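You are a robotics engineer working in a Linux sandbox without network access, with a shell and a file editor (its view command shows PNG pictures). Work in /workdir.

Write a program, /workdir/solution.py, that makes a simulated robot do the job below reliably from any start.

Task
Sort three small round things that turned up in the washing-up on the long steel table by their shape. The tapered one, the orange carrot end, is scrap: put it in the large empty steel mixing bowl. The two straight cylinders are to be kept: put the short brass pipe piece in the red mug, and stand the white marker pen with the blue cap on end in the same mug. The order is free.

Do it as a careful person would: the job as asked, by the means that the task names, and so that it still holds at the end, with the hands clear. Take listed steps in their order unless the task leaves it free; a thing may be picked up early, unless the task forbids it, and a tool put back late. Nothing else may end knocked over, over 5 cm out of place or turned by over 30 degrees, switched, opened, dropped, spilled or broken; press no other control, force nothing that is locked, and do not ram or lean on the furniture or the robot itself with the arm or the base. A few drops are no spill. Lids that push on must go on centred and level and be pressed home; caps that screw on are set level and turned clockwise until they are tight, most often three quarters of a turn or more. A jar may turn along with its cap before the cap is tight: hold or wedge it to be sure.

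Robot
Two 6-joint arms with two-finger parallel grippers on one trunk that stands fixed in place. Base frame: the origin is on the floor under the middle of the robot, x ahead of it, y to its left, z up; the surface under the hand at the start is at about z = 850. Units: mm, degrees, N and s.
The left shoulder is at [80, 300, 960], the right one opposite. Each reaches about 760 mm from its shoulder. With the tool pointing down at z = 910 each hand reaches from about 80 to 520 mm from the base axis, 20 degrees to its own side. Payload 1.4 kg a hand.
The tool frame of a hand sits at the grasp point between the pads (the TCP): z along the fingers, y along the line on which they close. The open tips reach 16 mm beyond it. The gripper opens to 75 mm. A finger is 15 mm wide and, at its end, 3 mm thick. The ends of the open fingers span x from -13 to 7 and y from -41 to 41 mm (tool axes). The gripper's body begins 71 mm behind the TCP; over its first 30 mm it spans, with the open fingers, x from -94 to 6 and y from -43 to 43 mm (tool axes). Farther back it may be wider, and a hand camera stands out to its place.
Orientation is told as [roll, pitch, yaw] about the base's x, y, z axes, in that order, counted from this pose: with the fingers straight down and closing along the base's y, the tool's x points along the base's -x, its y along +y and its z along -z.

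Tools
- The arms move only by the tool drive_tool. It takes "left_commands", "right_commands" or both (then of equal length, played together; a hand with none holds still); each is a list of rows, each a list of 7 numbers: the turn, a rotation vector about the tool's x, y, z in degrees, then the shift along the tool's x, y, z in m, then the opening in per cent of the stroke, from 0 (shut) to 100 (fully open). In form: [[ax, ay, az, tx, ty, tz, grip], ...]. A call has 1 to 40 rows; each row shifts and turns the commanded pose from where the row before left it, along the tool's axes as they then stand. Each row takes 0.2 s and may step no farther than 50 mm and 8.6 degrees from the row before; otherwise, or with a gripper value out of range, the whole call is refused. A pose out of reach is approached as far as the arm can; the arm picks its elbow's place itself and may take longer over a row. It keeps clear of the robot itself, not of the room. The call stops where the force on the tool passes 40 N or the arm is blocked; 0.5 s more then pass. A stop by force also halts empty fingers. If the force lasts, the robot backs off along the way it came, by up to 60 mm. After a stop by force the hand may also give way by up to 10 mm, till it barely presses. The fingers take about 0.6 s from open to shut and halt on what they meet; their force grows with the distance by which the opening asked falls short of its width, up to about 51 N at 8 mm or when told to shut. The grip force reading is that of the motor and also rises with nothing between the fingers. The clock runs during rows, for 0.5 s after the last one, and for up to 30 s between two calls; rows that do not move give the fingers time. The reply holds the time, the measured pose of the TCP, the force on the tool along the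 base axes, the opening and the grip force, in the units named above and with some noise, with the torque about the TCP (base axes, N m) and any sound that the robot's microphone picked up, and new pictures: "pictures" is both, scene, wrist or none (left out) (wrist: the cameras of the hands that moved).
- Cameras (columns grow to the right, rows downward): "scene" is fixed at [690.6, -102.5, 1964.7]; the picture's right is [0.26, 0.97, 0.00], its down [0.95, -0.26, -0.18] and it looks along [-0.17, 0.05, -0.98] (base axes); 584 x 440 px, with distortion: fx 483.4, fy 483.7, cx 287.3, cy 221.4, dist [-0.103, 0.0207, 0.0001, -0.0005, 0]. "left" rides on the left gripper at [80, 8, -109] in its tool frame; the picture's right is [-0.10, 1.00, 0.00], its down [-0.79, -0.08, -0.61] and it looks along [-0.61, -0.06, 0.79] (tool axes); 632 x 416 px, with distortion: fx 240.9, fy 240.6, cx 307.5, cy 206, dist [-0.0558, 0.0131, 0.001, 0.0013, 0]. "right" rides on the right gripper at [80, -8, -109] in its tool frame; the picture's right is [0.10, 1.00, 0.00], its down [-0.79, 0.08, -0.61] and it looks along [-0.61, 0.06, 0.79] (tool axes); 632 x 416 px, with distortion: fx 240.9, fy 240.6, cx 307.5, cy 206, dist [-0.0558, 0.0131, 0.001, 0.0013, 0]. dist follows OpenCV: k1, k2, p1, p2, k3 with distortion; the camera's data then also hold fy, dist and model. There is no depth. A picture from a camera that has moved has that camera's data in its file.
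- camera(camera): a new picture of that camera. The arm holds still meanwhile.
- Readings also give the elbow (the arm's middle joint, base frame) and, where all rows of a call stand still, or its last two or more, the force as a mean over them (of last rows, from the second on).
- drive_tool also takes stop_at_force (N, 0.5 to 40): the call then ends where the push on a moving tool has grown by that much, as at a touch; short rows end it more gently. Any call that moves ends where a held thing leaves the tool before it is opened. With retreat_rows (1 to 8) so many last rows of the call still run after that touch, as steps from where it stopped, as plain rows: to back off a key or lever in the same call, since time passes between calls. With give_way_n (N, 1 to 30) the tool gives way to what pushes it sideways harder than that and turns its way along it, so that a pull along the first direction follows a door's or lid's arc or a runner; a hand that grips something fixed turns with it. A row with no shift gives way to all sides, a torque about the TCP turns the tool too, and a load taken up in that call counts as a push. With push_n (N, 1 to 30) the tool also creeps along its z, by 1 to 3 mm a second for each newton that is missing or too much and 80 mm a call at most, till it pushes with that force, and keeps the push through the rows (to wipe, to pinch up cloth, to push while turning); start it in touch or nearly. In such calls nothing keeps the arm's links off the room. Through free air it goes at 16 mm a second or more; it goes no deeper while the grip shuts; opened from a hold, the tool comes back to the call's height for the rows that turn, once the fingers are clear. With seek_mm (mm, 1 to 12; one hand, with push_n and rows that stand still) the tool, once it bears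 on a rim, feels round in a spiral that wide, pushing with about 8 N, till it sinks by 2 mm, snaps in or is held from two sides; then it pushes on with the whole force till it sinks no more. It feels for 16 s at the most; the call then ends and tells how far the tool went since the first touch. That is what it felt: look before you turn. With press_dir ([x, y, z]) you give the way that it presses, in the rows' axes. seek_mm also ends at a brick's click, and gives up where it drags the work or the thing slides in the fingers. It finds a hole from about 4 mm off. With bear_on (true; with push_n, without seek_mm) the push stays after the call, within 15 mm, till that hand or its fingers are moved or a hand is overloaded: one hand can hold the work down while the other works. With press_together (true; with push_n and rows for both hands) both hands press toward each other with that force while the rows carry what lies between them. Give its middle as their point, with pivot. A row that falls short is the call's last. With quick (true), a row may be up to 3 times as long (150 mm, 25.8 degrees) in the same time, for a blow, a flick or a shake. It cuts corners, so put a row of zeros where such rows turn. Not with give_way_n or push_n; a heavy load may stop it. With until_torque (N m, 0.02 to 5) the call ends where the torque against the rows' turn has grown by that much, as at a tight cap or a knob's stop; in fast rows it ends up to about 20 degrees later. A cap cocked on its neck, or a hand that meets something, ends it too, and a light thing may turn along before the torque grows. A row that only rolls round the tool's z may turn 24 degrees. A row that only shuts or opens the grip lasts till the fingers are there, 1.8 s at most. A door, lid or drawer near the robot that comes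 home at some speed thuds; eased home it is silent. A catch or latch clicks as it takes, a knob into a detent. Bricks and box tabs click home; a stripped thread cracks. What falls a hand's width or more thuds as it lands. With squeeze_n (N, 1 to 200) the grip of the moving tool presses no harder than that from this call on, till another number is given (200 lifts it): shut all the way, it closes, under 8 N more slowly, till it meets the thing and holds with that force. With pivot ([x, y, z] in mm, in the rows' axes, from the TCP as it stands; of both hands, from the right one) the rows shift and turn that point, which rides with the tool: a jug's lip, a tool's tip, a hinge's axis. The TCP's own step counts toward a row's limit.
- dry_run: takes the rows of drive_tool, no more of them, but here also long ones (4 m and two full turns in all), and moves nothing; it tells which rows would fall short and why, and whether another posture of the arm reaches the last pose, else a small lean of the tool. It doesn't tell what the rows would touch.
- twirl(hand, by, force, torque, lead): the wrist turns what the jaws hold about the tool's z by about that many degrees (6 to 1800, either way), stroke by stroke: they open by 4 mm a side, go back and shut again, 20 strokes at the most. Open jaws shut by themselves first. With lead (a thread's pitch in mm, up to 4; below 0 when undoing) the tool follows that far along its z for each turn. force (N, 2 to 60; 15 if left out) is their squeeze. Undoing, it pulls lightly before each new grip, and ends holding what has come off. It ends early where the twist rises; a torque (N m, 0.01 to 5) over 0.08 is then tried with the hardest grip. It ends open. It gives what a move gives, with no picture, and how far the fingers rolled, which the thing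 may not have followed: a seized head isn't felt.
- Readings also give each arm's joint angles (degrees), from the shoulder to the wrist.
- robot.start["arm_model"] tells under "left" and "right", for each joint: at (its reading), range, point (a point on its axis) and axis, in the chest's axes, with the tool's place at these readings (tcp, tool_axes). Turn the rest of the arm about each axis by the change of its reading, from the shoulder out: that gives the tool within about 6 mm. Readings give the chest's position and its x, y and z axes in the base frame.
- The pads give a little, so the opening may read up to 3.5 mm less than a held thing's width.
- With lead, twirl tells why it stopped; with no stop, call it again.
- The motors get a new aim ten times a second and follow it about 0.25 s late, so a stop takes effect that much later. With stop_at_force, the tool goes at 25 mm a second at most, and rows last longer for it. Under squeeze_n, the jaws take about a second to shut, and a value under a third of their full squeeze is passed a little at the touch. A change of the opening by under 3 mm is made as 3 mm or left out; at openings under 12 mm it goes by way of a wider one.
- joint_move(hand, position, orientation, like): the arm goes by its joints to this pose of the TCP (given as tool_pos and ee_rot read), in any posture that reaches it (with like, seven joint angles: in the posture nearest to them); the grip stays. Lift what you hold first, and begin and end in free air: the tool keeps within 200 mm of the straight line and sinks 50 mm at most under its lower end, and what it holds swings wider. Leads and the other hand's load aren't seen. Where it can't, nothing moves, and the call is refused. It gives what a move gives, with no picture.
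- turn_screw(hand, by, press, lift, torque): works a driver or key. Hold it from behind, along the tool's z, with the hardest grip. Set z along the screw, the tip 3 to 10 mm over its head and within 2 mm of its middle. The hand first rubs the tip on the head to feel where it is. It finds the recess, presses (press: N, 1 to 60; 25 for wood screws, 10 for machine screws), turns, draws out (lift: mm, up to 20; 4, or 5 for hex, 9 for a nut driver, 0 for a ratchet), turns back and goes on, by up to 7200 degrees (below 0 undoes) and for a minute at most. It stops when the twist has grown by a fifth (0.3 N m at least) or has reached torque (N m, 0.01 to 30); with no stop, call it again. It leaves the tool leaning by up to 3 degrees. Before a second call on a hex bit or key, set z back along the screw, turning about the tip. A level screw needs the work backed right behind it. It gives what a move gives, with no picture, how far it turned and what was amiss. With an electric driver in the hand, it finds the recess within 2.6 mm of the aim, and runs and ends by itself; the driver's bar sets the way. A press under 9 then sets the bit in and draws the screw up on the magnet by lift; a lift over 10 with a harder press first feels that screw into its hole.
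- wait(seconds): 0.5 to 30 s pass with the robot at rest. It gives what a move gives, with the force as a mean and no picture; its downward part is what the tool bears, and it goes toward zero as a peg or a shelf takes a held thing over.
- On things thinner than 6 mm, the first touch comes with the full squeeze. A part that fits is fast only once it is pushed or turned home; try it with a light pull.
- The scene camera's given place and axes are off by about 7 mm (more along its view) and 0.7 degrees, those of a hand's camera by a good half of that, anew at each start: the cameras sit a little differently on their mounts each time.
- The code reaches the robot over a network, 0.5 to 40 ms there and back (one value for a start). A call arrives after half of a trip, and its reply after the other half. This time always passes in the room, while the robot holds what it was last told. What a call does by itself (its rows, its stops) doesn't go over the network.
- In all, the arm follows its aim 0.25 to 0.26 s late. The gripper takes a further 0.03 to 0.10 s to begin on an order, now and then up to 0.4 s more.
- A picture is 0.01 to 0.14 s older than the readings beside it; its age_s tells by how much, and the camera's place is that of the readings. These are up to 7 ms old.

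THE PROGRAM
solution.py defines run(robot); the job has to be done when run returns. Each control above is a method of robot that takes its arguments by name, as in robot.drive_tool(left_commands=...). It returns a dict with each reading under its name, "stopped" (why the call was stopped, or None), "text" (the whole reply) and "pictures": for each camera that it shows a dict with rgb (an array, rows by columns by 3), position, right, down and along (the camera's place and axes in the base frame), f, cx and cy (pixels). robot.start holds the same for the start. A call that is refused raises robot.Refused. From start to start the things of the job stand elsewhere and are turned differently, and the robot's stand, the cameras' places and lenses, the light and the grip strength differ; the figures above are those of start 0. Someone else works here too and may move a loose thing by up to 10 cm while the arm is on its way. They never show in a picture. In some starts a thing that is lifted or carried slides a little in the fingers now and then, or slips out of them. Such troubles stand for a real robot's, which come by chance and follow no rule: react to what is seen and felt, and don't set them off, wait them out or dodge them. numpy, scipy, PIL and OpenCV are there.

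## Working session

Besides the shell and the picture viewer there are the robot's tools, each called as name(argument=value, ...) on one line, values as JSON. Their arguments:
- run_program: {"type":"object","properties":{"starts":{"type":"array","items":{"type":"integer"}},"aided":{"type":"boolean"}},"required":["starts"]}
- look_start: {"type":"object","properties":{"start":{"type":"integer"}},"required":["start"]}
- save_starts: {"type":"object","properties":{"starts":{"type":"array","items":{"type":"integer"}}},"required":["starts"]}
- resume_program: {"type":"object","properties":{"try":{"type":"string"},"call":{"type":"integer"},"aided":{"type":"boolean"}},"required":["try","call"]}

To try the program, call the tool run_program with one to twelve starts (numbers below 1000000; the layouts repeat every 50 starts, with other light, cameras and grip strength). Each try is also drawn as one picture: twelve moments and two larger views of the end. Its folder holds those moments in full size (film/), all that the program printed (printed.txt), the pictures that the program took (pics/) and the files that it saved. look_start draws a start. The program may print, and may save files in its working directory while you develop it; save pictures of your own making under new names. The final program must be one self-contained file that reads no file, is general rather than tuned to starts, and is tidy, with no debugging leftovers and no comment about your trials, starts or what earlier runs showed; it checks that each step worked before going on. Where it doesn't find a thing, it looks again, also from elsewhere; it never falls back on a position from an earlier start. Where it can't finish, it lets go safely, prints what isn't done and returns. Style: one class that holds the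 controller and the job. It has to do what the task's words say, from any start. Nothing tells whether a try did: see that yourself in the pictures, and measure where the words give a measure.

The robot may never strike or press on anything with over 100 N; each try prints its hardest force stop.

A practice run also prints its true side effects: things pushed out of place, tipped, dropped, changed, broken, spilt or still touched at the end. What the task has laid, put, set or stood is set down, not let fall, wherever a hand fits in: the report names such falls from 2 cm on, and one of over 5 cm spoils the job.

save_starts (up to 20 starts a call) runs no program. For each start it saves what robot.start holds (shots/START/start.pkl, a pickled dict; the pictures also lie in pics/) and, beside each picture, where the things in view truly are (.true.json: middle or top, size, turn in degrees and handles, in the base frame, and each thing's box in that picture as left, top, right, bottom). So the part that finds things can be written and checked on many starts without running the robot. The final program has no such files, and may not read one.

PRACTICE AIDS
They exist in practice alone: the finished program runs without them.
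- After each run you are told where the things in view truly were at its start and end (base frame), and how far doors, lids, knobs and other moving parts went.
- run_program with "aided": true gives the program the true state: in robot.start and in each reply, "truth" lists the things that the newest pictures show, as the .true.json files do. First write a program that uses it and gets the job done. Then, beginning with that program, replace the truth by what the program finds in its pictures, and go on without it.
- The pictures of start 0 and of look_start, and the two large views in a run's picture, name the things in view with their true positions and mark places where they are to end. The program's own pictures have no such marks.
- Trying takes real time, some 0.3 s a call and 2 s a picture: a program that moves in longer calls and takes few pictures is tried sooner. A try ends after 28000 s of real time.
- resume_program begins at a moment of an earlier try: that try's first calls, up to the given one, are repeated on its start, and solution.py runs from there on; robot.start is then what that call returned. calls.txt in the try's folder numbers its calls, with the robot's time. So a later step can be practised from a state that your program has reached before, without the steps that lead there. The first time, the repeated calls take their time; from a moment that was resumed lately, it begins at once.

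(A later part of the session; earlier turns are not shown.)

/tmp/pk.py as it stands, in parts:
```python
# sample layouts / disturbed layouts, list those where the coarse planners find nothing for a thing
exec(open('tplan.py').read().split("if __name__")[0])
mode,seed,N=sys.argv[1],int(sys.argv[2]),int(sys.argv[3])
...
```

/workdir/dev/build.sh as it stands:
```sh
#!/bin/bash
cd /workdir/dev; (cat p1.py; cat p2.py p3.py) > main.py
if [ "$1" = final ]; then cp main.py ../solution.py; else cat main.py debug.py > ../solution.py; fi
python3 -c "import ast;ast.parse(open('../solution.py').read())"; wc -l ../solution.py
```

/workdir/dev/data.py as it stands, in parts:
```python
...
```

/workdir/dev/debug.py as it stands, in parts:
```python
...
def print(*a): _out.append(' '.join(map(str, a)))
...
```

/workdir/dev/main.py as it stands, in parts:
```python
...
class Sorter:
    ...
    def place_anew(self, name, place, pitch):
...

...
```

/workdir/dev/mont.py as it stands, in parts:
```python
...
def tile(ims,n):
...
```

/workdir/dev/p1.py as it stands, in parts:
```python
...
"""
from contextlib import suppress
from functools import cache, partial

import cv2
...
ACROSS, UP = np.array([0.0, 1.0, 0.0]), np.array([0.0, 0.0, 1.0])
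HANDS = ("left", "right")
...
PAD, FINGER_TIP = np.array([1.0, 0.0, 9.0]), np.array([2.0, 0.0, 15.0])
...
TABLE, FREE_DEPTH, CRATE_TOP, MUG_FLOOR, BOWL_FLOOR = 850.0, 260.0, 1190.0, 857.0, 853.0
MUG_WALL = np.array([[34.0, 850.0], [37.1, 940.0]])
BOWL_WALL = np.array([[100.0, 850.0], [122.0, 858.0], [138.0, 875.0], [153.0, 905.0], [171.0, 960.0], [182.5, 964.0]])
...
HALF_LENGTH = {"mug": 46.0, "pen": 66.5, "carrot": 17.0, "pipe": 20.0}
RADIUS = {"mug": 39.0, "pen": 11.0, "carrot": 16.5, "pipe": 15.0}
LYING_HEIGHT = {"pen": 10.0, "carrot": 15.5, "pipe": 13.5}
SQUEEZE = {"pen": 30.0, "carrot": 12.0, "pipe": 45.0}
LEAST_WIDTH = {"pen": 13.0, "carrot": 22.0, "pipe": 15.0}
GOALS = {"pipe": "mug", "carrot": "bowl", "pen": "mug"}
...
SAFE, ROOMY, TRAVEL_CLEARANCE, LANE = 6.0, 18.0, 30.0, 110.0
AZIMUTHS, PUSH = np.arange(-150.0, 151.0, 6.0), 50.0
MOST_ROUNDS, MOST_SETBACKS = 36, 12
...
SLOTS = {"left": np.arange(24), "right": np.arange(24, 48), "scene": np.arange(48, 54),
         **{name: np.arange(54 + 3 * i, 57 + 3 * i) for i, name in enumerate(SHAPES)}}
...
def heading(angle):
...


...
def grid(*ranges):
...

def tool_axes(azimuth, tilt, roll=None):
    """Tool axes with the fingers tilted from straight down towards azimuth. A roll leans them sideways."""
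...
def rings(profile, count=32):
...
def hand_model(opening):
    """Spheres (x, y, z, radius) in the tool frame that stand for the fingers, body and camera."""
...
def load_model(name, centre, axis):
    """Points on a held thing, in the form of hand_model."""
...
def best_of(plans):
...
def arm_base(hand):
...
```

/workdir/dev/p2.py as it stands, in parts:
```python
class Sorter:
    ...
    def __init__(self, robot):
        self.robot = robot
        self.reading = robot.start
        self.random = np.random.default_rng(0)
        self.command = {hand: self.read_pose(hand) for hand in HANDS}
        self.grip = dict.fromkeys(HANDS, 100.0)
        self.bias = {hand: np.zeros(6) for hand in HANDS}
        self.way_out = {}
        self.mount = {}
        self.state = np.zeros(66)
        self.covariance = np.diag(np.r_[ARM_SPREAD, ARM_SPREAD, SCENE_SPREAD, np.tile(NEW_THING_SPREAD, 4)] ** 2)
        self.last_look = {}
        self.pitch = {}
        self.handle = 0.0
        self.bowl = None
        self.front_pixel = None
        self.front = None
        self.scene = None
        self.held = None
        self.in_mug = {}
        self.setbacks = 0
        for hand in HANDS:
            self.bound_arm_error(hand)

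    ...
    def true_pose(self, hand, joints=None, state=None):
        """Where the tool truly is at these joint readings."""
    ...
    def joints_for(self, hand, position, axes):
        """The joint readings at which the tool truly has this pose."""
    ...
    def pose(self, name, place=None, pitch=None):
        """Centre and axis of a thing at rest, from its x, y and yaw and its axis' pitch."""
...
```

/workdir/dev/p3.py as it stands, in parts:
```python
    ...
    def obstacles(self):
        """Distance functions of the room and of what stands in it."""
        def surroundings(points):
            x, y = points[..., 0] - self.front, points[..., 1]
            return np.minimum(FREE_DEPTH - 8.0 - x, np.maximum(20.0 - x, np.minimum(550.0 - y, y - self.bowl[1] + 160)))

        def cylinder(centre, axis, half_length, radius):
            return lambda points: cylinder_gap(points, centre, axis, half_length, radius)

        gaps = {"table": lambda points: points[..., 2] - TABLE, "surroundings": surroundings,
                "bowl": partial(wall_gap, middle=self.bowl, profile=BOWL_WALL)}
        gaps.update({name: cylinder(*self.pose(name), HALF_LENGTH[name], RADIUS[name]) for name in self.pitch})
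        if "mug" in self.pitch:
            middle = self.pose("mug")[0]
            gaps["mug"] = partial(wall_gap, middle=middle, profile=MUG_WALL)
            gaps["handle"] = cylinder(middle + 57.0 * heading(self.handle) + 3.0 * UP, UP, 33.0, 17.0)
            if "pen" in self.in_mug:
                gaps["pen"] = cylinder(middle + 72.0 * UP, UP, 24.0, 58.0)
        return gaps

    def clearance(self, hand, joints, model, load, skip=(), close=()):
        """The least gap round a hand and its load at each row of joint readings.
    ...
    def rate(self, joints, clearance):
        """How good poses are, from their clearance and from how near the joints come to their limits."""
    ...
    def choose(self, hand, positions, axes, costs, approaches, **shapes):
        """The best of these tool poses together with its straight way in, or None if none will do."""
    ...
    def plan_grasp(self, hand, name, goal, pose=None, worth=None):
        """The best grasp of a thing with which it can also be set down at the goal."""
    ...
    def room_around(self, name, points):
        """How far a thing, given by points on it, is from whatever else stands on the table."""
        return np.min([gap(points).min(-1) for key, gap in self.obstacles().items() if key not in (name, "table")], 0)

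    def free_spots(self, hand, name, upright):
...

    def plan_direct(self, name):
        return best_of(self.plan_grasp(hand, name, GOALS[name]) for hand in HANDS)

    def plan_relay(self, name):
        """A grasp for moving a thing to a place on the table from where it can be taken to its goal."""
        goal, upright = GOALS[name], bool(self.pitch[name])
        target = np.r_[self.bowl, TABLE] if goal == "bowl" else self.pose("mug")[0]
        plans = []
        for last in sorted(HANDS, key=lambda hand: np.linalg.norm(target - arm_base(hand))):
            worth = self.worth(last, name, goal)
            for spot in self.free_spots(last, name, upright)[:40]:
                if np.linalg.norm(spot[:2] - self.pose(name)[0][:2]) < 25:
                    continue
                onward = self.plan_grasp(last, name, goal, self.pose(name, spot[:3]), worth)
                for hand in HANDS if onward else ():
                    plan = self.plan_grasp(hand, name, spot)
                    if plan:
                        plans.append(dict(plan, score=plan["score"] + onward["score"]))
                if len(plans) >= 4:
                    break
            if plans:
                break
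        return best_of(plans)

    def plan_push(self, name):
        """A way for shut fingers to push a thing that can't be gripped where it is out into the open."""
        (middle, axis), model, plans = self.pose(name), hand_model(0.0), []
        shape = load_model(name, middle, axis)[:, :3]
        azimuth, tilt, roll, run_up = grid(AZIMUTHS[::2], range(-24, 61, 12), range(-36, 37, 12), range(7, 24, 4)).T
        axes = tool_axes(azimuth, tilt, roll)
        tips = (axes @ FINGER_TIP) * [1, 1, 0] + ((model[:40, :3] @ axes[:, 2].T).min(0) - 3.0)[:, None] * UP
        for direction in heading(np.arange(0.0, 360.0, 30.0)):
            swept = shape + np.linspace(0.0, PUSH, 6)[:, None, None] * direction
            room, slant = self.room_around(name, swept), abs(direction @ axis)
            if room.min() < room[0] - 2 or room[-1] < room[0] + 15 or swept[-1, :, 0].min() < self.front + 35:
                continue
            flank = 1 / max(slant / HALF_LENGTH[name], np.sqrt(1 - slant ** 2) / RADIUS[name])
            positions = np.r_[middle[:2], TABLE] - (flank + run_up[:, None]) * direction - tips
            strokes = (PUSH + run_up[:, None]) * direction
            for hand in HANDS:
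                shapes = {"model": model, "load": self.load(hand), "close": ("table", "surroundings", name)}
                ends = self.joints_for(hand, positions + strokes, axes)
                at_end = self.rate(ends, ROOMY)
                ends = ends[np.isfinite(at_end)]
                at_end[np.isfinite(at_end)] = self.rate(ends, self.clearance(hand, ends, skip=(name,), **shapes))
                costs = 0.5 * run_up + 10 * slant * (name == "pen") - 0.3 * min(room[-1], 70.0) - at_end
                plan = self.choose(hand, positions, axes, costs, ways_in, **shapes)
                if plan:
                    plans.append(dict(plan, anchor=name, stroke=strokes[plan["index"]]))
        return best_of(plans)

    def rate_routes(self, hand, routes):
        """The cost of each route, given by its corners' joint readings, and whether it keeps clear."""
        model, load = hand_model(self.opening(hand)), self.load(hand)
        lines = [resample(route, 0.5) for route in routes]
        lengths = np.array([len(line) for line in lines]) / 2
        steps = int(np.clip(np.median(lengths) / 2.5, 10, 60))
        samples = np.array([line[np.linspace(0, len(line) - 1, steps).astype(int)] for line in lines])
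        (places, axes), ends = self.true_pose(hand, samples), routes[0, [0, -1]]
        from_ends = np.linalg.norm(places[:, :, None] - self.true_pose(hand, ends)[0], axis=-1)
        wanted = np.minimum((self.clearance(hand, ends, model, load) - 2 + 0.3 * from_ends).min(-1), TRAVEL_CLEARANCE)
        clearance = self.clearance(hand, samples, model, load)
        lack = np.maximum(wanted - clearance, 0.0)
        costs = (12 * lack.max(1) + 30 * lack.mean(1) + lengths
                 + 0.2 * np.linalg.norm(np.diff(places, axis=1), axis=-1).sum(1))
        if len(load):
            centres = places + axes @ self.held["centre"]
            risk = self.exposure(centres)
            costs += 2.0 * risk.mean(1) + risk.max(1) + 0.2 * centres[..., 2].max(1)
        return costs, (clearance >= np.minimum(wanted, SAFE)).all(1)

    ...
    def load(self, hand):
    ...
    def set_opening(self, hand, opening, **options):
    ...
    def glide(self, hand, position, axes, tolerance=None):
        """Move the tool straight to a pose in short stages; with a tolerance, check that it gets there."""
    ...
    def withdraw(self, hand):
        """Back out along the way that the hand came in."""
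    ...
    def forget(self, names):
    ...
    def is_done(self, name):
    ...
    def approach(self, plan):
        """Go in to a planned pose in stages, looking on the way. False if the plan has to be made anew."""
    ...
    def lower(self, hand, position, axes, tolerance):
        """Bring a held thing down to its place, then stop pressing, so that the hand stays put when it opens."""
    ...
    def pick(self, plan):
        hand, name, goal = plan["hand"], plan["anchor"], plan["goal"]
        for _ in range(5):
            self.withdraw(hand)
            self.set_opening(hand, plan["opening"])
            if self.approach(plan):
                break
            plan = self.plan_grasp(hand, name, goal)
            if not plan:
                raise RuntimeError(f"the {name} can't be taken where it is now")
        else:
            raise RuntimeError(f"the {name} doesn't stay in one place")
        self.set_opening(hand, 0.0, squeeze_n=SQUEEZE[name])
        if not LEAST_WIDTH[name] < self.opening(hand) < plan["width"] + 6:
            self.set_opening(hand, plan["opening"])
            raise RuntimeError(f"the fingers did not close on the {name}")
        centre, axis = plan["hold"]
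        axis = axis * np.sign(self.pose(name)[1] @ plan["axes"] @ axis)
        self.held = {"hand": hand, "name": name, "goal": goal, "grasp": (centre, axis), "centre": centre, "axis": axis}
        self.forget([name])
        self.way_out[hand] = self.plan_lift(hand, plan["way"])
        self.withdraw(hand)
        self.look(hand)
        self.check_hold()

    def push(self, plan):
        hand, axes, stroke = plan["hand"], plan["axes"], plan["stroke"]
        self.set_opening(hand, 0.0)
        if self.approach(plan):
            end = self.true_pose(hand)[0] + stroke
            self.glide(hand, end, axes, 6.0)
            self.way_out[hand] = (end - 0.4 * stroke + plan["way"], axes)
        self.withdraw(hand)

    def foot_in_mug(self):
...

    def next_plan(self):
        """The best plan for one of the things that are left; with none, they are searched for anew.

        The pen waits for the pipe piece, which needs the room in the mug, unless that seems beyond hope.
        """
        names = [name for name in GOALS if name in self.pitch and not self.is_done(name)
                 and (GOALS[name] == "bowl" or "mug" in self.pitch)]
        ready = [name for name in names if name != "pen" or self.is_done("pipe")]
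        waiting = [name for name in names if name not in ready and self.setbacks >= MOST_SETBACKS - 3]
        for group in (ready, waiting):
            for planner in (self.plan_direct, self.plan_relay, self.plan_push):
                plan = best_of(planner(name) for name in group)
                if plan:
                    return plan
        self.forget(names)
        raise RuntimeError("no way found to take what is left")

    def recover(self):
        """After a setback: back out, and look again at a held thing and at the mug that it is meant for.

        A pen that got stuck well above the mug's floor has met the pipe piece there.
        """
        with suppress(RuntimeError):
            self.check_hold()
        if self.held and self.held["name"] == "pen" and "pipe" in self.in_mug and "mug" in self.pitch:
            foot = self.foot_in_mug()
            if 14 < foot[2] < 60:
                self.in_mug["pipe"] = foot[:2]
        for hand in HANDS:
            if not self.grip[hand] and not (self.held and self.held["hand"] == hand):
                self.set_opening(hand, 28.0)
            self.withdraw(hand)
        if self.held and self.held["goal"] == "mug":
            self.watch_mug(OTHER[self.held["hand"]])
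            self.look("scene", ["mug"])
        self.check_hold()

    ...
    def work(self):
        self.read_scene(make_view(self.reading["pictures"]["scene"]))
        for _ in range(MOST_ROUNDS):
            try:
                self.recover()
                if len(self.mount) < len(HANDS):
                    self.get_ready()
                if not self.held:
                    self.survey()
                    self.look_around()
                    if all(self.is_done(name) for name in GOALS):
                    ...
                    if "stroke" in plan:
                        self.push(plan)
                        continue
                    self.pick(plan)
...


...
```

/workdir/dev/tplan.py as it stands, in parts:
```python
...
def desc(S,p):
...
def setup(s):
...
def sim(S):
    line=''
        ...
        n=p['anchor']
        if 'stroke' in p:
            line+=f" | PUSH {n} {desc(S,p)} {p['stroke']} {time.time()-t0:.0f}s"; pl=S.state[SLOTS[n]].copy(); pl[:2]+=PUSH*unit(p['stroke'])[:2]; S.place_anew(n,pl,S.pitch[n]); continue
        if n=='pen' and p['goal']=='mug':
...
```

```bash
cd /workdir/dev && cat /tmp/pk_move.txt /tmp/pk_fall.txt; pkill -f pk.py; python3 - <<'EOF'
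import re
def sub(f,a,b):
    s=open(f).read(); assert s.count(a)==1,(f,a,s.count(a)); open(f,'w').write(s.replace(a,b))
sub('p1.py','from contextlib import suppress\n','from contextlib import suppress\nfrom copy import copy\n')
sub('p1.py','SQUEEZE = {"pen": 30.0, "carrot": 12.0, "pipe": 45.0}','SQUEEZE = {"mug": 25.0, "pen": 30.0, "carrot": 12.0, "pipe": 45.0}')
sub('p2.py','''        self.in_mug = {}
        self.setbacks = 0
''','''        self.in_mug = {}
        self.mug_home = None
        self.setbacks = 0
''')
sub('p3.py','''        return np.min([gap(points).min(-1) for key, gap in self.obstacles().items() if key not in (name, "table")], 0)
''','''        skip = ("table", "mug", "handle") if name == "mug" else ("table", name)
        return np.min([gap(points).min(-1) for key, gap in self.obstacles().items() if key not in skip], 0)
''')
sub('p3.py','''    def plan_direct(self, name):
''','''    def takers(self, name):
        """The hands that can grip a thing where it is, whatever is to become of it, with their best scores."""
        plans = [self.plan_grasp(hand, name, GOALS[name], worth=lambda *_: 0.0) for hand in HANDS]
        return {plan["hand"]: plan["score"] for plan in plans if plan}

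    def plan_direct(self, name):
''')
sub('p3.py','''        plans = []
        for last in sorted(HANDS, key=lambda hand: np.linalg.norm(target - arm_base(hand))):
''','''        plans = []
        if name != "pen" and not self.takers(name):
            return None
        for last in sorted(HANDS, key=lambda hand: np.linalg.norm(target - arm_base(hand))):
''')
s=open('p3.py').read()
a=s.index('    def plan_push(self, name):'); b=s.index('    def rate_routes(')
s=s[:a]+'''    def plan_stroke(self, name, opening, positions, axes, strokes, costs):
        """The best of these tool poses at a thing, for either hand, from which their strokes can be made as well."""
        plans = []
        for hand in HANDS:
            shapes = {"model": hand_model(opening), "load": self.load(hand), "close": ("table", "surroundings", name)}
            ends = self.joints_for(hand, positions + strokes, axes)
            at_end = self.rate(ends, ROOMY)
            ends = ends[np.isfinite(at_end)]
            at_end[np.isfinite(at_end)] = self.rate(ends, self.clearance(hand, ends, skip=(name,), **shapes))
            plans.append(self.choose(hand, positions, axes, costs - at_end, ways_in, **shapes))
        plan = best_of(plans)
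        return plan and dict(plan, anchor=name, opening=opening, stroke=strokes[plan["index"]])

    def plan_push(self, name):
        """A way for shut fingers to push a thing that can't be gripped where it is out into the open."""
        (middle, axis), plans = self.pose(name), []
        shape = load_model(name, middle, axis)[:, :3]
        azimuth, tilt, roll, run_up = grid(AZIMUTHS[::2], range(-24, 61, 12), range(-36, 37, 12), range(7, 24, 4)).T
        axes = tool_axes(azimuth, tilt, roll)
        tips = (axes @ FINGER_TIP) * [1, 1, 0] + ((hand_model(0.0)[:40, :3] @ axes[:, 2].T).min(0) - 3.0)[:, None] * UP
        for direction in heading(np.arange(0.0, 360.0, 30.0)):
            swept = shape + np.linspace(0.0, PUSH, 6)[:, None, None] * direction
            room, slant = self.room_around(name, swept), abs(direction @ axis)
            if room.min() < room[0] - 2 or room[-1] < room[0] + 15 or swept[-1, :, 0].min() < self.front + 35:
                continue
            flank = 1 / max(slant / HALF_LENGTH[name], np.sqrt(1 - slant ** 2) / RADIUS[name])
            positions = np.r_[middle[:2], TABLE] - (flank + run_up[:, None]) * direction - tips
            costs = 0.5 * run_up + 10 * slant * (name == "pen") - 0.3 * min(room[-1], 70.0)
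            plans.append(self.plan_stroke(name, 0.0, positions, axes, (PUSH + run_up[:, None]) * direction, costs))
        return best_of(plans)

    def plan_drag(self, stroke):
        """A way to slide the mug along the table with its rim between the fingers."""
        middle = self.pose("mug")[0]
        handle = rings([(-30.0, 17.0), (36.0, 17.0)], 8) + middle + HANDLE_OFFSET * heading(self.handle)
        swept = np.vstack([load_model("mug", middle, UP)[:, :3], handle]) + np.linspace(0, 1, 8)[:, None, None] * stroke
        room, inland = self.room_around("mug", swept), middle[0] + stroke[0] - self.front
        if room.min() < min(room[0] - 2, 10.0) or (stroke[0] < 0 and inland < RADIUS["mug"] + 5):
            return None
        azimuth, tilt, side = grid(AZIMUTHS, range(-12, 49, 6), [-1, 1]).T
        axes = tool_axes(azimuth, tilt)
        positions = middle + (HALF_LENGTH["mug"] - 12) * UP + MUG_WALL[1, 0] * side[:, None] * axes[..., 1] - axes @ PAD
        return self.plan_stroke("mug", 26.0, positions, axes, np.tile(stroke, (len(axes), 1)), 0.08 * abs(tilt - 20))

    def plan_clearing(self, name):
        """A way to slide the mug aside so that a thing behind it can be taken."""
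        trials = []
        for length, angle in grid([50.0, 80.0], np.arange(0.0, 360.0, 30.0)) if "mug" in self.pitch else ():
            plan, trial = self.plan_drag(length * heading(angle)), copy(self)
            if plan:
                trial.state = self.state.copy()
                trial.state[SLOTS["mug"][:2]] += plan["stroke"][:2]
                trials += [(score - 0.05 * length, plan, trial) for score in trial.takers(name).values()]
        for _, plan, trial in sorted(trials, key=lambda entry: -entry[0])[:4]:
            if trial.plan_direct(name) or trial.plan_relay(name):
                return plan
        return None

    def plan_return(self, name):
        """A way to slide the mug back, if it was moved aside."""
        stroke = np.zeros(3) if self.mug_home is None else self.mug_home - self.pose(name)[0]
        if np.linalg.norm(stroke) > 20 and self.setbacks != MOST_SETBACKS // 2:
            return self.plan_drag(stroke)
        self.mug_home = None
        return None

'''+s[b:]
a=s.index('    def next_plan(self):'); b=s.index('    def recover(self):')
s=s[:a]+'''    def next_plan(self):
        """The best plan for one of the things that are left; with none, they are searched for anew.

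        The others need room in and around the mug, so the pen waits for them unless that seems beyond hope.
        """
        names = [name for name in GOALS if name in self.pitch and not self.is_done(name)
                 and (GOALS[name] == "bowl" or "mug" in self.pitch)]
        planners = [self.plan_direct, self.plan_relay, self.plan_push]
        stages = [(planner, [name for name in names if name != "pen"]) for planner in planners + [self.plan_clearing]]
        if "pen" in names and (self.is_done("pipe") and self.is_done("carrot") or self.setbacks >= MOST_SETBACKS - 3):
            stages += [(self.plan_return, ["mug"])] + [(planner, ["pen"]) for planner in planners]
        for planner, group in stages:
            plan = best_of(planner(name) for name in group)
            if plan:
                return plan
        self.forget(names)
        raise RuntimeError("no way found to take what is left")

'''+s[b:]
open('p3.py','w').write(s)
sub('p3.py','''        self.set_opening(hand, 0.0)
        if self.approach(plan):
            end = self.true_pose(hand)[0] + stroke
            self.glide(hand, end, axes, 6.0)
            self.way_out[hand] = (end - 0.4 * stroke + plan["way"], axes)
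        self.withdraw(hand)
''','''        self.set_opening(hand, plan["opening"])
        if self.approach(plan):
            end = self.true_pose(hand)[0] + stroke
            self.glide(hand, end, axes, 6.0)
            self.way_out[hand] = (end - 0.4 * stroke + plan["way"], axes)

    def drag(self, plan):
        hand, axes = plan["hand"], plan["axes"]
        self.set_opening(hand, plan["opening"])
        if self.approach(plan):
            self.mug_home = self.pose("mug")[0] if self.mug_home is None else self.mug_home
            self.set_opening(hand, 0.0, squeeze_n=SQUEEZE["mug"])
            start = self.true_pose(hand)[0]
            try:
                self.lower(hand, start + plan["stroke"], axes, 6.0)
            finally:
                end = self.true_pose(hand)[0]
                self.state[SLOTS["mug"][:2]] += (end - start)[:2]
                self.way_out[hand] = (end + plan["way"], axes)
            self.set_opening(hand, plan["opening"])
''')
sub('p3.py','''                        self.push(plan)
''','''                        (self.drag if plan["anchor"] == "mug" else self.push)(plan)
''')
sub('p3.py','middle + 57.0 * heading(self.handle)','middle + HANDLE_OFFSET * heading(self.handle)')
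sub('p1.py','MUG_WALL = np.array([[34.0, 850.0], [37.1, 940.0]])','MUG_WALL, HANDLE_OFFSET = np.array([[34.0, 850.0], [37.1, 940.0]]), 57.0')
sub('tplan.py','''        if 'stroke' in p:
''','''        if n=='mug':
            line+=f" | DRAG {desc(S,p)} {p['stroke']} {time.time()-t0:.0f}s"; S.mug_home=S.pose('mug')[0] if S.mug_home is None else S.mug_home; S.state[SLOTS[n][:2]]+=p['stroke'][:2]; continue
        if 'stroke' in p:
''')
EOF
./build.sh && python3 tplan.py 35 33 36
```

```text
36 35 carrot [652. -48. -94.] front=450 room=34 44s FAIL ['carrot']
85 38 pen [715. 194.  82.] front=500 room=19 24s FAIL ['pen']
95 35 pipe [556.  -6.  28.] front=450 room=24 44s FAIL ['carrot']
96 16 pen [614. 276. -50.] front=500 room=90 5s FAIL setdown
103 35 pipe [548. -20.  28.] front=450 room=34 45s FAIL ['carrot']
142 29 carrot [ 588. -100.   29.] front=450 room=17 67s FAIL ['carrot']
done 150 6
24 26 pen [722. 239. 261.] front=500 room=10 24s FAIL ['pen']
1746 ../solution.py
35  | pipe l sc=14 az=-6 t=42 y0.0 / sc=-2 az=-54 t=40 fall=24 2s | DRAG l sc=35 az=-60 t=36 [ 0. 80.  0.] 7s | carrot>[510.  25.   0.] l sc=49 az=-12 t=49 R-16 y0.0 / sc=18 az=-78 t=48 3s | carrot r sc=32 az=18 t=24 y0.0 / sc=17 az=-6 t=24 2s | DRAG l sc=35 az=-12 t=36 [  0. -80.   0.] 0s | W[ 447. -167. 1110.] az=60 m=22 | pen l sc=24 az=-51 t=12 y0.0 / sc=16 az=-54 t=88 1s
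33  | carrot r sc=15 az=0 t=25 R-16 y0.0 / sc=17 az=-6 t=24 2s | pipe l sc=8 az=-78 t=48 y0.0 / sc=-8 az=-24 t=48 fall=30 2s | W[ 500. -189. 1110.] az=60 m=15 | pen l sc=22 az=-131 t=-12 y0.0 / sc=18 az=6 t=76 1s
36  | carrot r sc=16 az=12 t=30 R-8 y0.0 / sc=16 az=-6 t=24 3s | pipe l sc=8 az=-60 t=48 y0.0 / sc=-8 az=-24 t=48 fall=30 2s | W[ 493. -169. 1110.] az=60 m=18 | pen l sc=18 az=-244 t=-24 y0.0 / sc=18 az=-54 t=64 0s
```

```bash
cd /workdir/dev && python3 - <<'EOF'
def sub(f,a,b):
    s=open(f).read(); assert s.count(a)==1,(f,a,s.count(a)); open(f,'w').write(s.replace(a,b))
sub('p3.py','''        plans = [self.plan_grasp(hand, name, GOALS[name], worth=lambda *_: 0.0) for hand in HANDS]
''','''        plans = [self.plan_grasp(hand, name, None, worth=lambda *_: 0.0) for hand in HANDS]
''')
sub('p3.py','''        plans = []
        if name != "pen" and not self.takers(name):
            return None
        for last in sorted(HANDS, key=lambda hand: np.linalg.norm(target - arm_base(hand))):
''','''        takers, plans = self.takers(name), []
        for last in sorted(HANDS, key=lambda hand: np.linalg.norm(target - arm_base(hand))) if takers else ():
''')
sub('p3.py','''                for hand in HANDS if onward else ():
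''','''                for hand in takers if onward else ():
''')
sub('p3.py','''        stroke = np.zeros(3) if self.mug_home is None else self.mug_home - self.pose(name)[0]
        if np.linalg.norm(stroke) > 20 and self.setbacks != MOST_SETBACKS // 2:
            return self.plan_drag(stroke)
        self.mug_home = None
        return None
''','''        stroke = np.zeros(3) if self.mug_home is None else self.mug_home - self.pose(name)[0]
        if np.linalg.norm(stroke) < 20:
            self.mug_home = None
        elif self.setbacks < MOST_SETBACKS // 2:
            return self.plan_drag(stroke)
        return None
''')
EOF
./build.sh && python3 tplan.py 35 && cat > /tmp/pk2.py <<'EOF'
exec(open('tplan.py').read().split("if __name__")[0])
for f in ('/tmp/pk_move_11.pkl','/tmp/pk_fall_12.pkl'):
  for s,name,pl,pitch in pickle.load(open(f,'rb')):
    S=setup(s); S.place_anew(name,pl,pitch); S.setbacks=4; t0=time.time()
    try: line=sim(S)
    except TypeError: line=' FAIL setdown'
    print(s,name,pl,f'{time.time()-t0:.0f}s',line,flush=True)
EOF
PYTHONPATH=.:$PYTHONPATH python3 /tmp/pk2.py
```

```text
1745 ../solution.py
35  | pipe l sc=14 az=-6 t=42 y0.0 / sc=-2 az=-54 t=40 fall=24 3s | DRAG l sc=35 az=-60 t=36 [ 0. 80.  0.] 8s | carrot>[510.  25.   0.] l sc=49 az=-12 t=49 R-16 y0.0 / sc=18 az=-78 t=48 4s | carrot r sc=32 az=18 t=24 y0.0 / sc=17 az=-6 t=24 2s | DRAG l sc=35 az=-12 t=36 [  0. -80.   0.] 0s | W[ 447. -167. 1110.] az=60 m=22 | pen l sc=24 az=-51 t=12 y0.0 / sc=16 az=-54 t=88 1s
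35 carrot [652. -48. -94.] 7s  | pipe l sc=27 az=12 t=42 y0.0 / sc=5 az=6 t=40 fall=24 3s FAIL ['carrot', 'pen']
38 pen [715. 194.  82.] 5s  | carrot r sc=48 az=42 t=42 y0.0 / sc=24 az=-36 t=48 3s | pipe l sc=21 az=30 t=30 y0.0 / sc=-10 az=-42 t=48 fall=34 1s FAIL ['pen']
35 pipe [556.  -6.  28.] 7s  | pipe l sc=-2 az=-18 t=60 y0.0 / sc=1 az=-12 t=40 fall=24 1s | DRAG l sc=42 az=0 t=36 [ 0. 50.  0.] 5s | carrot r sc=19 az=0 t=49 R-16 y0.0 / sc=24 az=-24 t=48 0s | DRAG l sc=44 az=30 t=36 [  0. -50.   0.] 0s | W[ 408. -140. 1110.] az=50 m=42 | pen l sc=32 az=-251 t=-18 y0.0 / sc=24 az=-48 t=56 1s
16 pen [614. 276. -50.] 6s  FAIL setdown
35 pipe [548. -20.  28.] 7s  | pipe l sc=0 az=-18 t=61 R-16 y0.0 / sc=-2 az=-42 t=48 fall=29 1s | DRAG l sc=41 az=-54 t=30 [-40.  69.   0.] 5s | carrot r sc=20 az=-12 t=54 R-8 y0.0 / sc=22 az=-18 t=24 0s | DRAG l sc=39 az=-72 t=36 [ 40. -69.   0.] 0s | W[ 447. -167. 1110.] az=60 m=31 | pen l sc=35 az=-61 t=12 y0.0 / sc=25 az=12 t=84 1s
29 carrot [ 588. -100.   29.] 3s  | pipe l sc=22 az=0 t=48 y0.0 / sc=-3 az=-24 t=56 fall=37 2s | carrot r sc=6 az=-240 t=-31 R-16 y-0.0 / sc=19 az=48 t=36 0s | W[ 415. -162. 1110.] az=40 m=45 | pen l sc=42 az=-246 t=-18 y0.0 / sc=24 az=-6 t=68 1s
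26 pen [722. 239. 261.] 5s  | carrot r sc=41 az=42 t=48 y0.0 / sc=23 az=-24 t=42 3s | pipe l sc=12 az=12 t=54 y0.0 / sc=-7 az=-42 t=64 fall=43 2s FAIL ['pen']
```

run_program(starts=[35,85,135], aided=true)

```text
start 35: the program ran to its end; ended at 598 s after 276 calls; force stops 0; side effects: none; picture: runs/027_start35/film.png
truly, at the start (base frame, mm): carrot end middle [611.0, -8.0, 867.0], turned -94.0 degrees; large mixing bowl middle [558.0, -225.0, 908.0], turned -90.0 degrees; brass nipple middle [505.0, 48.0, 870.0], turned 28.0 degrees; mug middle [599.0, 67.0, 896.0], turned 2.0 degrees; marker pen middle [493.0, 262.0, 859.0], turned 129.0 degrees; long tongs middle [494.0, -577.0, 863.0], turned -77.0 degrees; tongs arm middle [543.0, -590.0, 860.0], turned to -0.0 degrees (shut 0.0, open 14.0); griddle turner middle [573.0, -595.0, 996.0], turned -75.0 degrees; sanitiser spray middle [550.0, 670.0, 985.0], turned 0.0 degrees; serving spoon middle [650.0, -522.0, 993.0], turned 136.0 degrees; serving spoon middle [634.0, -557.0, 1000.0], turned 119.0 degrees; stemmed glass middle [715.0, -405.0, 918.0], turned -90.0 degrees; sanitiser spray trigger middle [513.0, 670.0, 1075.0], turned to -0.0 degrees (shut 0.0, open 20.0); serving spoon middle [687.0, -499.0, 1004.0], turned 99.0 degrees; tall steel pot middle [691.0, -549.0, 950.0], turned -90.0 degrees; serving spoon middle [658.0, -584.0, 997.0], turned 92.0 degrees
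truly, at the end (base frame, mm): carrot end middle [537.0, -231.0, 871.0], turned -59.0 degrees; large mixing bowl middle [556.0, -228.0, 908.0], turned -89.0 degrees; mug middle [599.0, 75.0, 896.0], turned 10.0 degrees; marker pen middle [578.0, 54.0, 920.0], turned 133.0 degrees; sanitiser spray trigger middle [513.0, 670.0, 1075.0], turned to -0.0 degrees (shut 0.0, open 20.0); griddle turner middle [573.0, -595.0, 996.0], turned -75.0 degrees; serving spoon middle [634.0, -557.0, 1000.0], turned 119.0 degrees; serving spoon middle [650.0, -522.0, 993.0], turned 136.0 degrees; serving spoon middle [658.0, -584.0, 997.0], turned 92.0 degrees; sanitiser spray middle [550.0, 670.0, 985.0], turned 0.0 degrees; long tongs middle [494.0, -577.0, 863.0], turned -77.0 degrees; serving spoon middle [687.0, -499.0, 1004.0], turned 99.0 degrees; tongs arm middle [543.0, -590.0, 860.0], turned to -0.0 degrees (shut 0.0, open 14.0); serving spoon middle [685.0, -607.0, 1000.0], turned -64.0 degrees; serving spoon middle [699.0, -526.0, 982.0], turned 75.0 degrees; serving spoon middle [722.0, -594.0, 996.0], turned -11.0 degrees
truly, parts that move: tongs arm turns from 0 (shut) to 14 (open) degrees: -0 at the start, -0 to -0 on the way, -0 at the end; sanitiser spray trigger turns from 0 (shut) to 20 (open) degrees: -0 at the start, -0 to -0 on the way, -0 at the end
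['Setback: the carrot is not where it was', 'Setback: no clear way for the right arm', 'Setback: no clear way for the right arm', 'Setback: the carrot is not where it was', 'Setback: no clear way for the right arm', 'Setback: no clear way for the right arm', 'Setback: no clear way for the right arm']

start 85: the program ran to its end; ended at 546 s after 266 calls; force stops 0; side effects: none; picture: runs/027_start85/film.png
truly, at the start (base frame, mm): carrot end middle [611.0, -8.0, 867.0], turned -94.0 degrees; large mixing bowl middle [558.0, -225.0, 908.0], turned -90.0 degrees; brass nipple middle [505.0, 48.0, 870.0], turned 28.0 degrees; mug middle [599.0, 67.0, 896.0], turned 2.0 degrees; marker pen middle [493.0, 262.0, 859.0], turned 129.0 degrees; long tongs middle [494.0, -577.0, 863.0], turned -77.0 degrees; tongs arm middle [543.0, -590.0, 860.0], turned to -0.0 degrees (shut 0.0, open 14.0); griddle turner middle [573.0, -595.0, 996.0], turned -75.0 degrees; sanitiser spray middle [550.0, 670.0, 985.0], turned 0.0 degrees; serving spoon middle [650.0, -522.0, 993.0], turned 136.0 degrees; serving spoon middle [634.0, -557.0, 1000.0], turned 119.0 degrees; stemmed glass middle [715.0, -405.0, 918.0], turned -90.0 degrees; serving spoon middle [687.0, -499.0, 1004.0], turned 99.0 degrees; tall steel pot middle [691.0, -549.0, 950.0], turned -90.0 degrees; serving spoon middle [658.0, -584.0, 997.0], turned 92.0 degrees
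truly, at the end (base frame, mm): carrot end middle [610.0, -215.0, 871.0], turned -76.0 degrees; large mixing bowl middle [558.0, -228.0, 908.0], turned -91.0 degrees; brass nipple middle [593.0, 63.0, 877.0], turned 15.0 degrees; mug middle [599.0, 68.0, 896.0], turned 9.0 degrees; marker pen middle [589.0, 79.0, 921.0], turned -171.0 degrees; griddle turner middle [573.0, -595.0, 996.0], turned -75.0 degrees; serving spoon middle [634.0, -557.0, 1000.0], turned 119.0 degrees; serving spoon middle [650.0, -522.0, 993.0], turned 136.0 degrees; serving spoon middle [658.0, -584.0, 997.0], turned 92.0 degrees; long tongs middle [494.0, -577.0, 863.0], turned -77.0 degrees; sanitiser spray middle [550.0, 670.0, 985.0], turned 0.0 degrees; serving spoon middle [687.0, -499.0, 1004.0], turned 99.0 degrees; tongs arm middle [543.0, -590.0, 860.0], turned to -0.0 degrees (shut 0.0, open 14.0); serving spoon middle [685.0, -607.0, 1000.0], turned -65.0 degrees; serving spoon middle [699.0, -526.0, 982.0], turned 75.0 degrees; serving spoon middle [722.0, -594.0, 996.0], turned -10.0 degrees
truly, parts that move: tongs arm turns from 0 (shut) to 14 (open) degrees: -0 at the start, -0 to -0 on the way, -0 at the end; sanitiser spray trigger turns from 0 (shut) to 20 (open) degrees: -0 at the start, -0 to -0 on the way, -0 at the end
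[]

start 135: the program ran to its end; ended at 398 s after 189 calls; force stops 0; side effects: none; picture: runs/027_start135/film.png
truly, at the start (base frame, mm): carrot end middle [611.0, -8.0, 867.0], turned -94.0 degrees; large mixing bowl middle [558.0, -225.0, 908.0], turned -90.0 degrees; brass nipple middle [505.0, 48.0, 870.0], turned 28.0 degrees; mug middle [599.0, 67.0, 896.0], turned 2.0 degrees; marker pen middle [493.0, 262.0, 859.0], turned 129.0 degrees; long tongs middle [494.0, -577.0, 863.0], turned -77.0 degrees; tongs arm middle [543.0, -590.0, 860.0], turned to -0.0 degrees (shut 0.0, open 14.0); griddle turner middle [573.0, -595.0, 996.0], turned -75.0 degrees; sanitiser spray middle [550.0, 670.0, 985.0], turned 0.0 degrees; serving spoon middle [650.0, -522.0, 993.0], turned 136.0 degrees; serving spoon middle [634.0, -557.0, 1000.0], turned 119.0 degrees; stemmed glass middle [715.0, -405.0, 918.0], turned -90.0 degrees; sanitiser spray trigger middle [513.0, 670.0, 1075.0], turned to -0.0 degrees (shut 0.0, open 20.0); serving spoon middle [687.0, -499.0, 1004.0], turned 99.0 degrees; tall steel pot middle [691.0, -549.0, 950.0], turned -90.0 degrees; serving spoon middle [658.0, -584.0, 997.0], turned 92.0 degrees
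truly, at the end (base frame, mm): carrot end middle [598.0, -260.0, 871.0], turned -139.0 degrees; large mixing bowl middle [561.0, -230.0, 908.0], turned -92.0 degrees; brass nipple middle [590.0, 169.0, 877.0], turned 58.0 degrees; mug middle [592.0, 164.0, 896.0], turned 3.0 degrees; marker pen middle [567.0, 147.0, 923.0], turned 35.0 degrees; sanitiser spray trigger middle [513.0, 670.0, 1075.0], turned to -0.0 degrees (shut 0.0, open 20.0); griddle turner middle [572.0, -595.0, 996.0], turned -74.0 degrees; serving spoon middle [634.0, -557.0, 1000.0], turned 119.0 degrees; serving spoon middle [650.0, -522.0, 993.0], turned 136.0 degrees; serving spoon middle [658.0, -584.0, 997.0], turned 92.0 degrees; sanitiser spray middle [550.0, 670.0, 985.0], turned 0.0 degrees; long tongs middle [494.0, -577.0, 863.0], turned -77.0 degrees; serving spoon middle [687.0, -499.0, 1004.0], turned 99.0 degrees; tongs arm middle [543.0, -590.0, 860.0], turned to -0.0 degrees (shut 0.0, open 14.0); serving spoon middle [685.0, -607.0, 1000.0], turned -65.0 degrees; serving spoon middle [699.0, -526.0, 982.0], turned 75.0 degrees
truly, parts that move: tongs arm turns from 0 (shut) to 14 (open) degrees: -0 at the start, -0 to -0 on the way, -0 at the end; sanitiser spray trigger turns from 0 (shut) to 20 (open) degrees: -0 at the start, -0 to -0 on the way, -0 at the end
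['Setback: the mug has moved', 'Setback: no clear way for the right arm']
```

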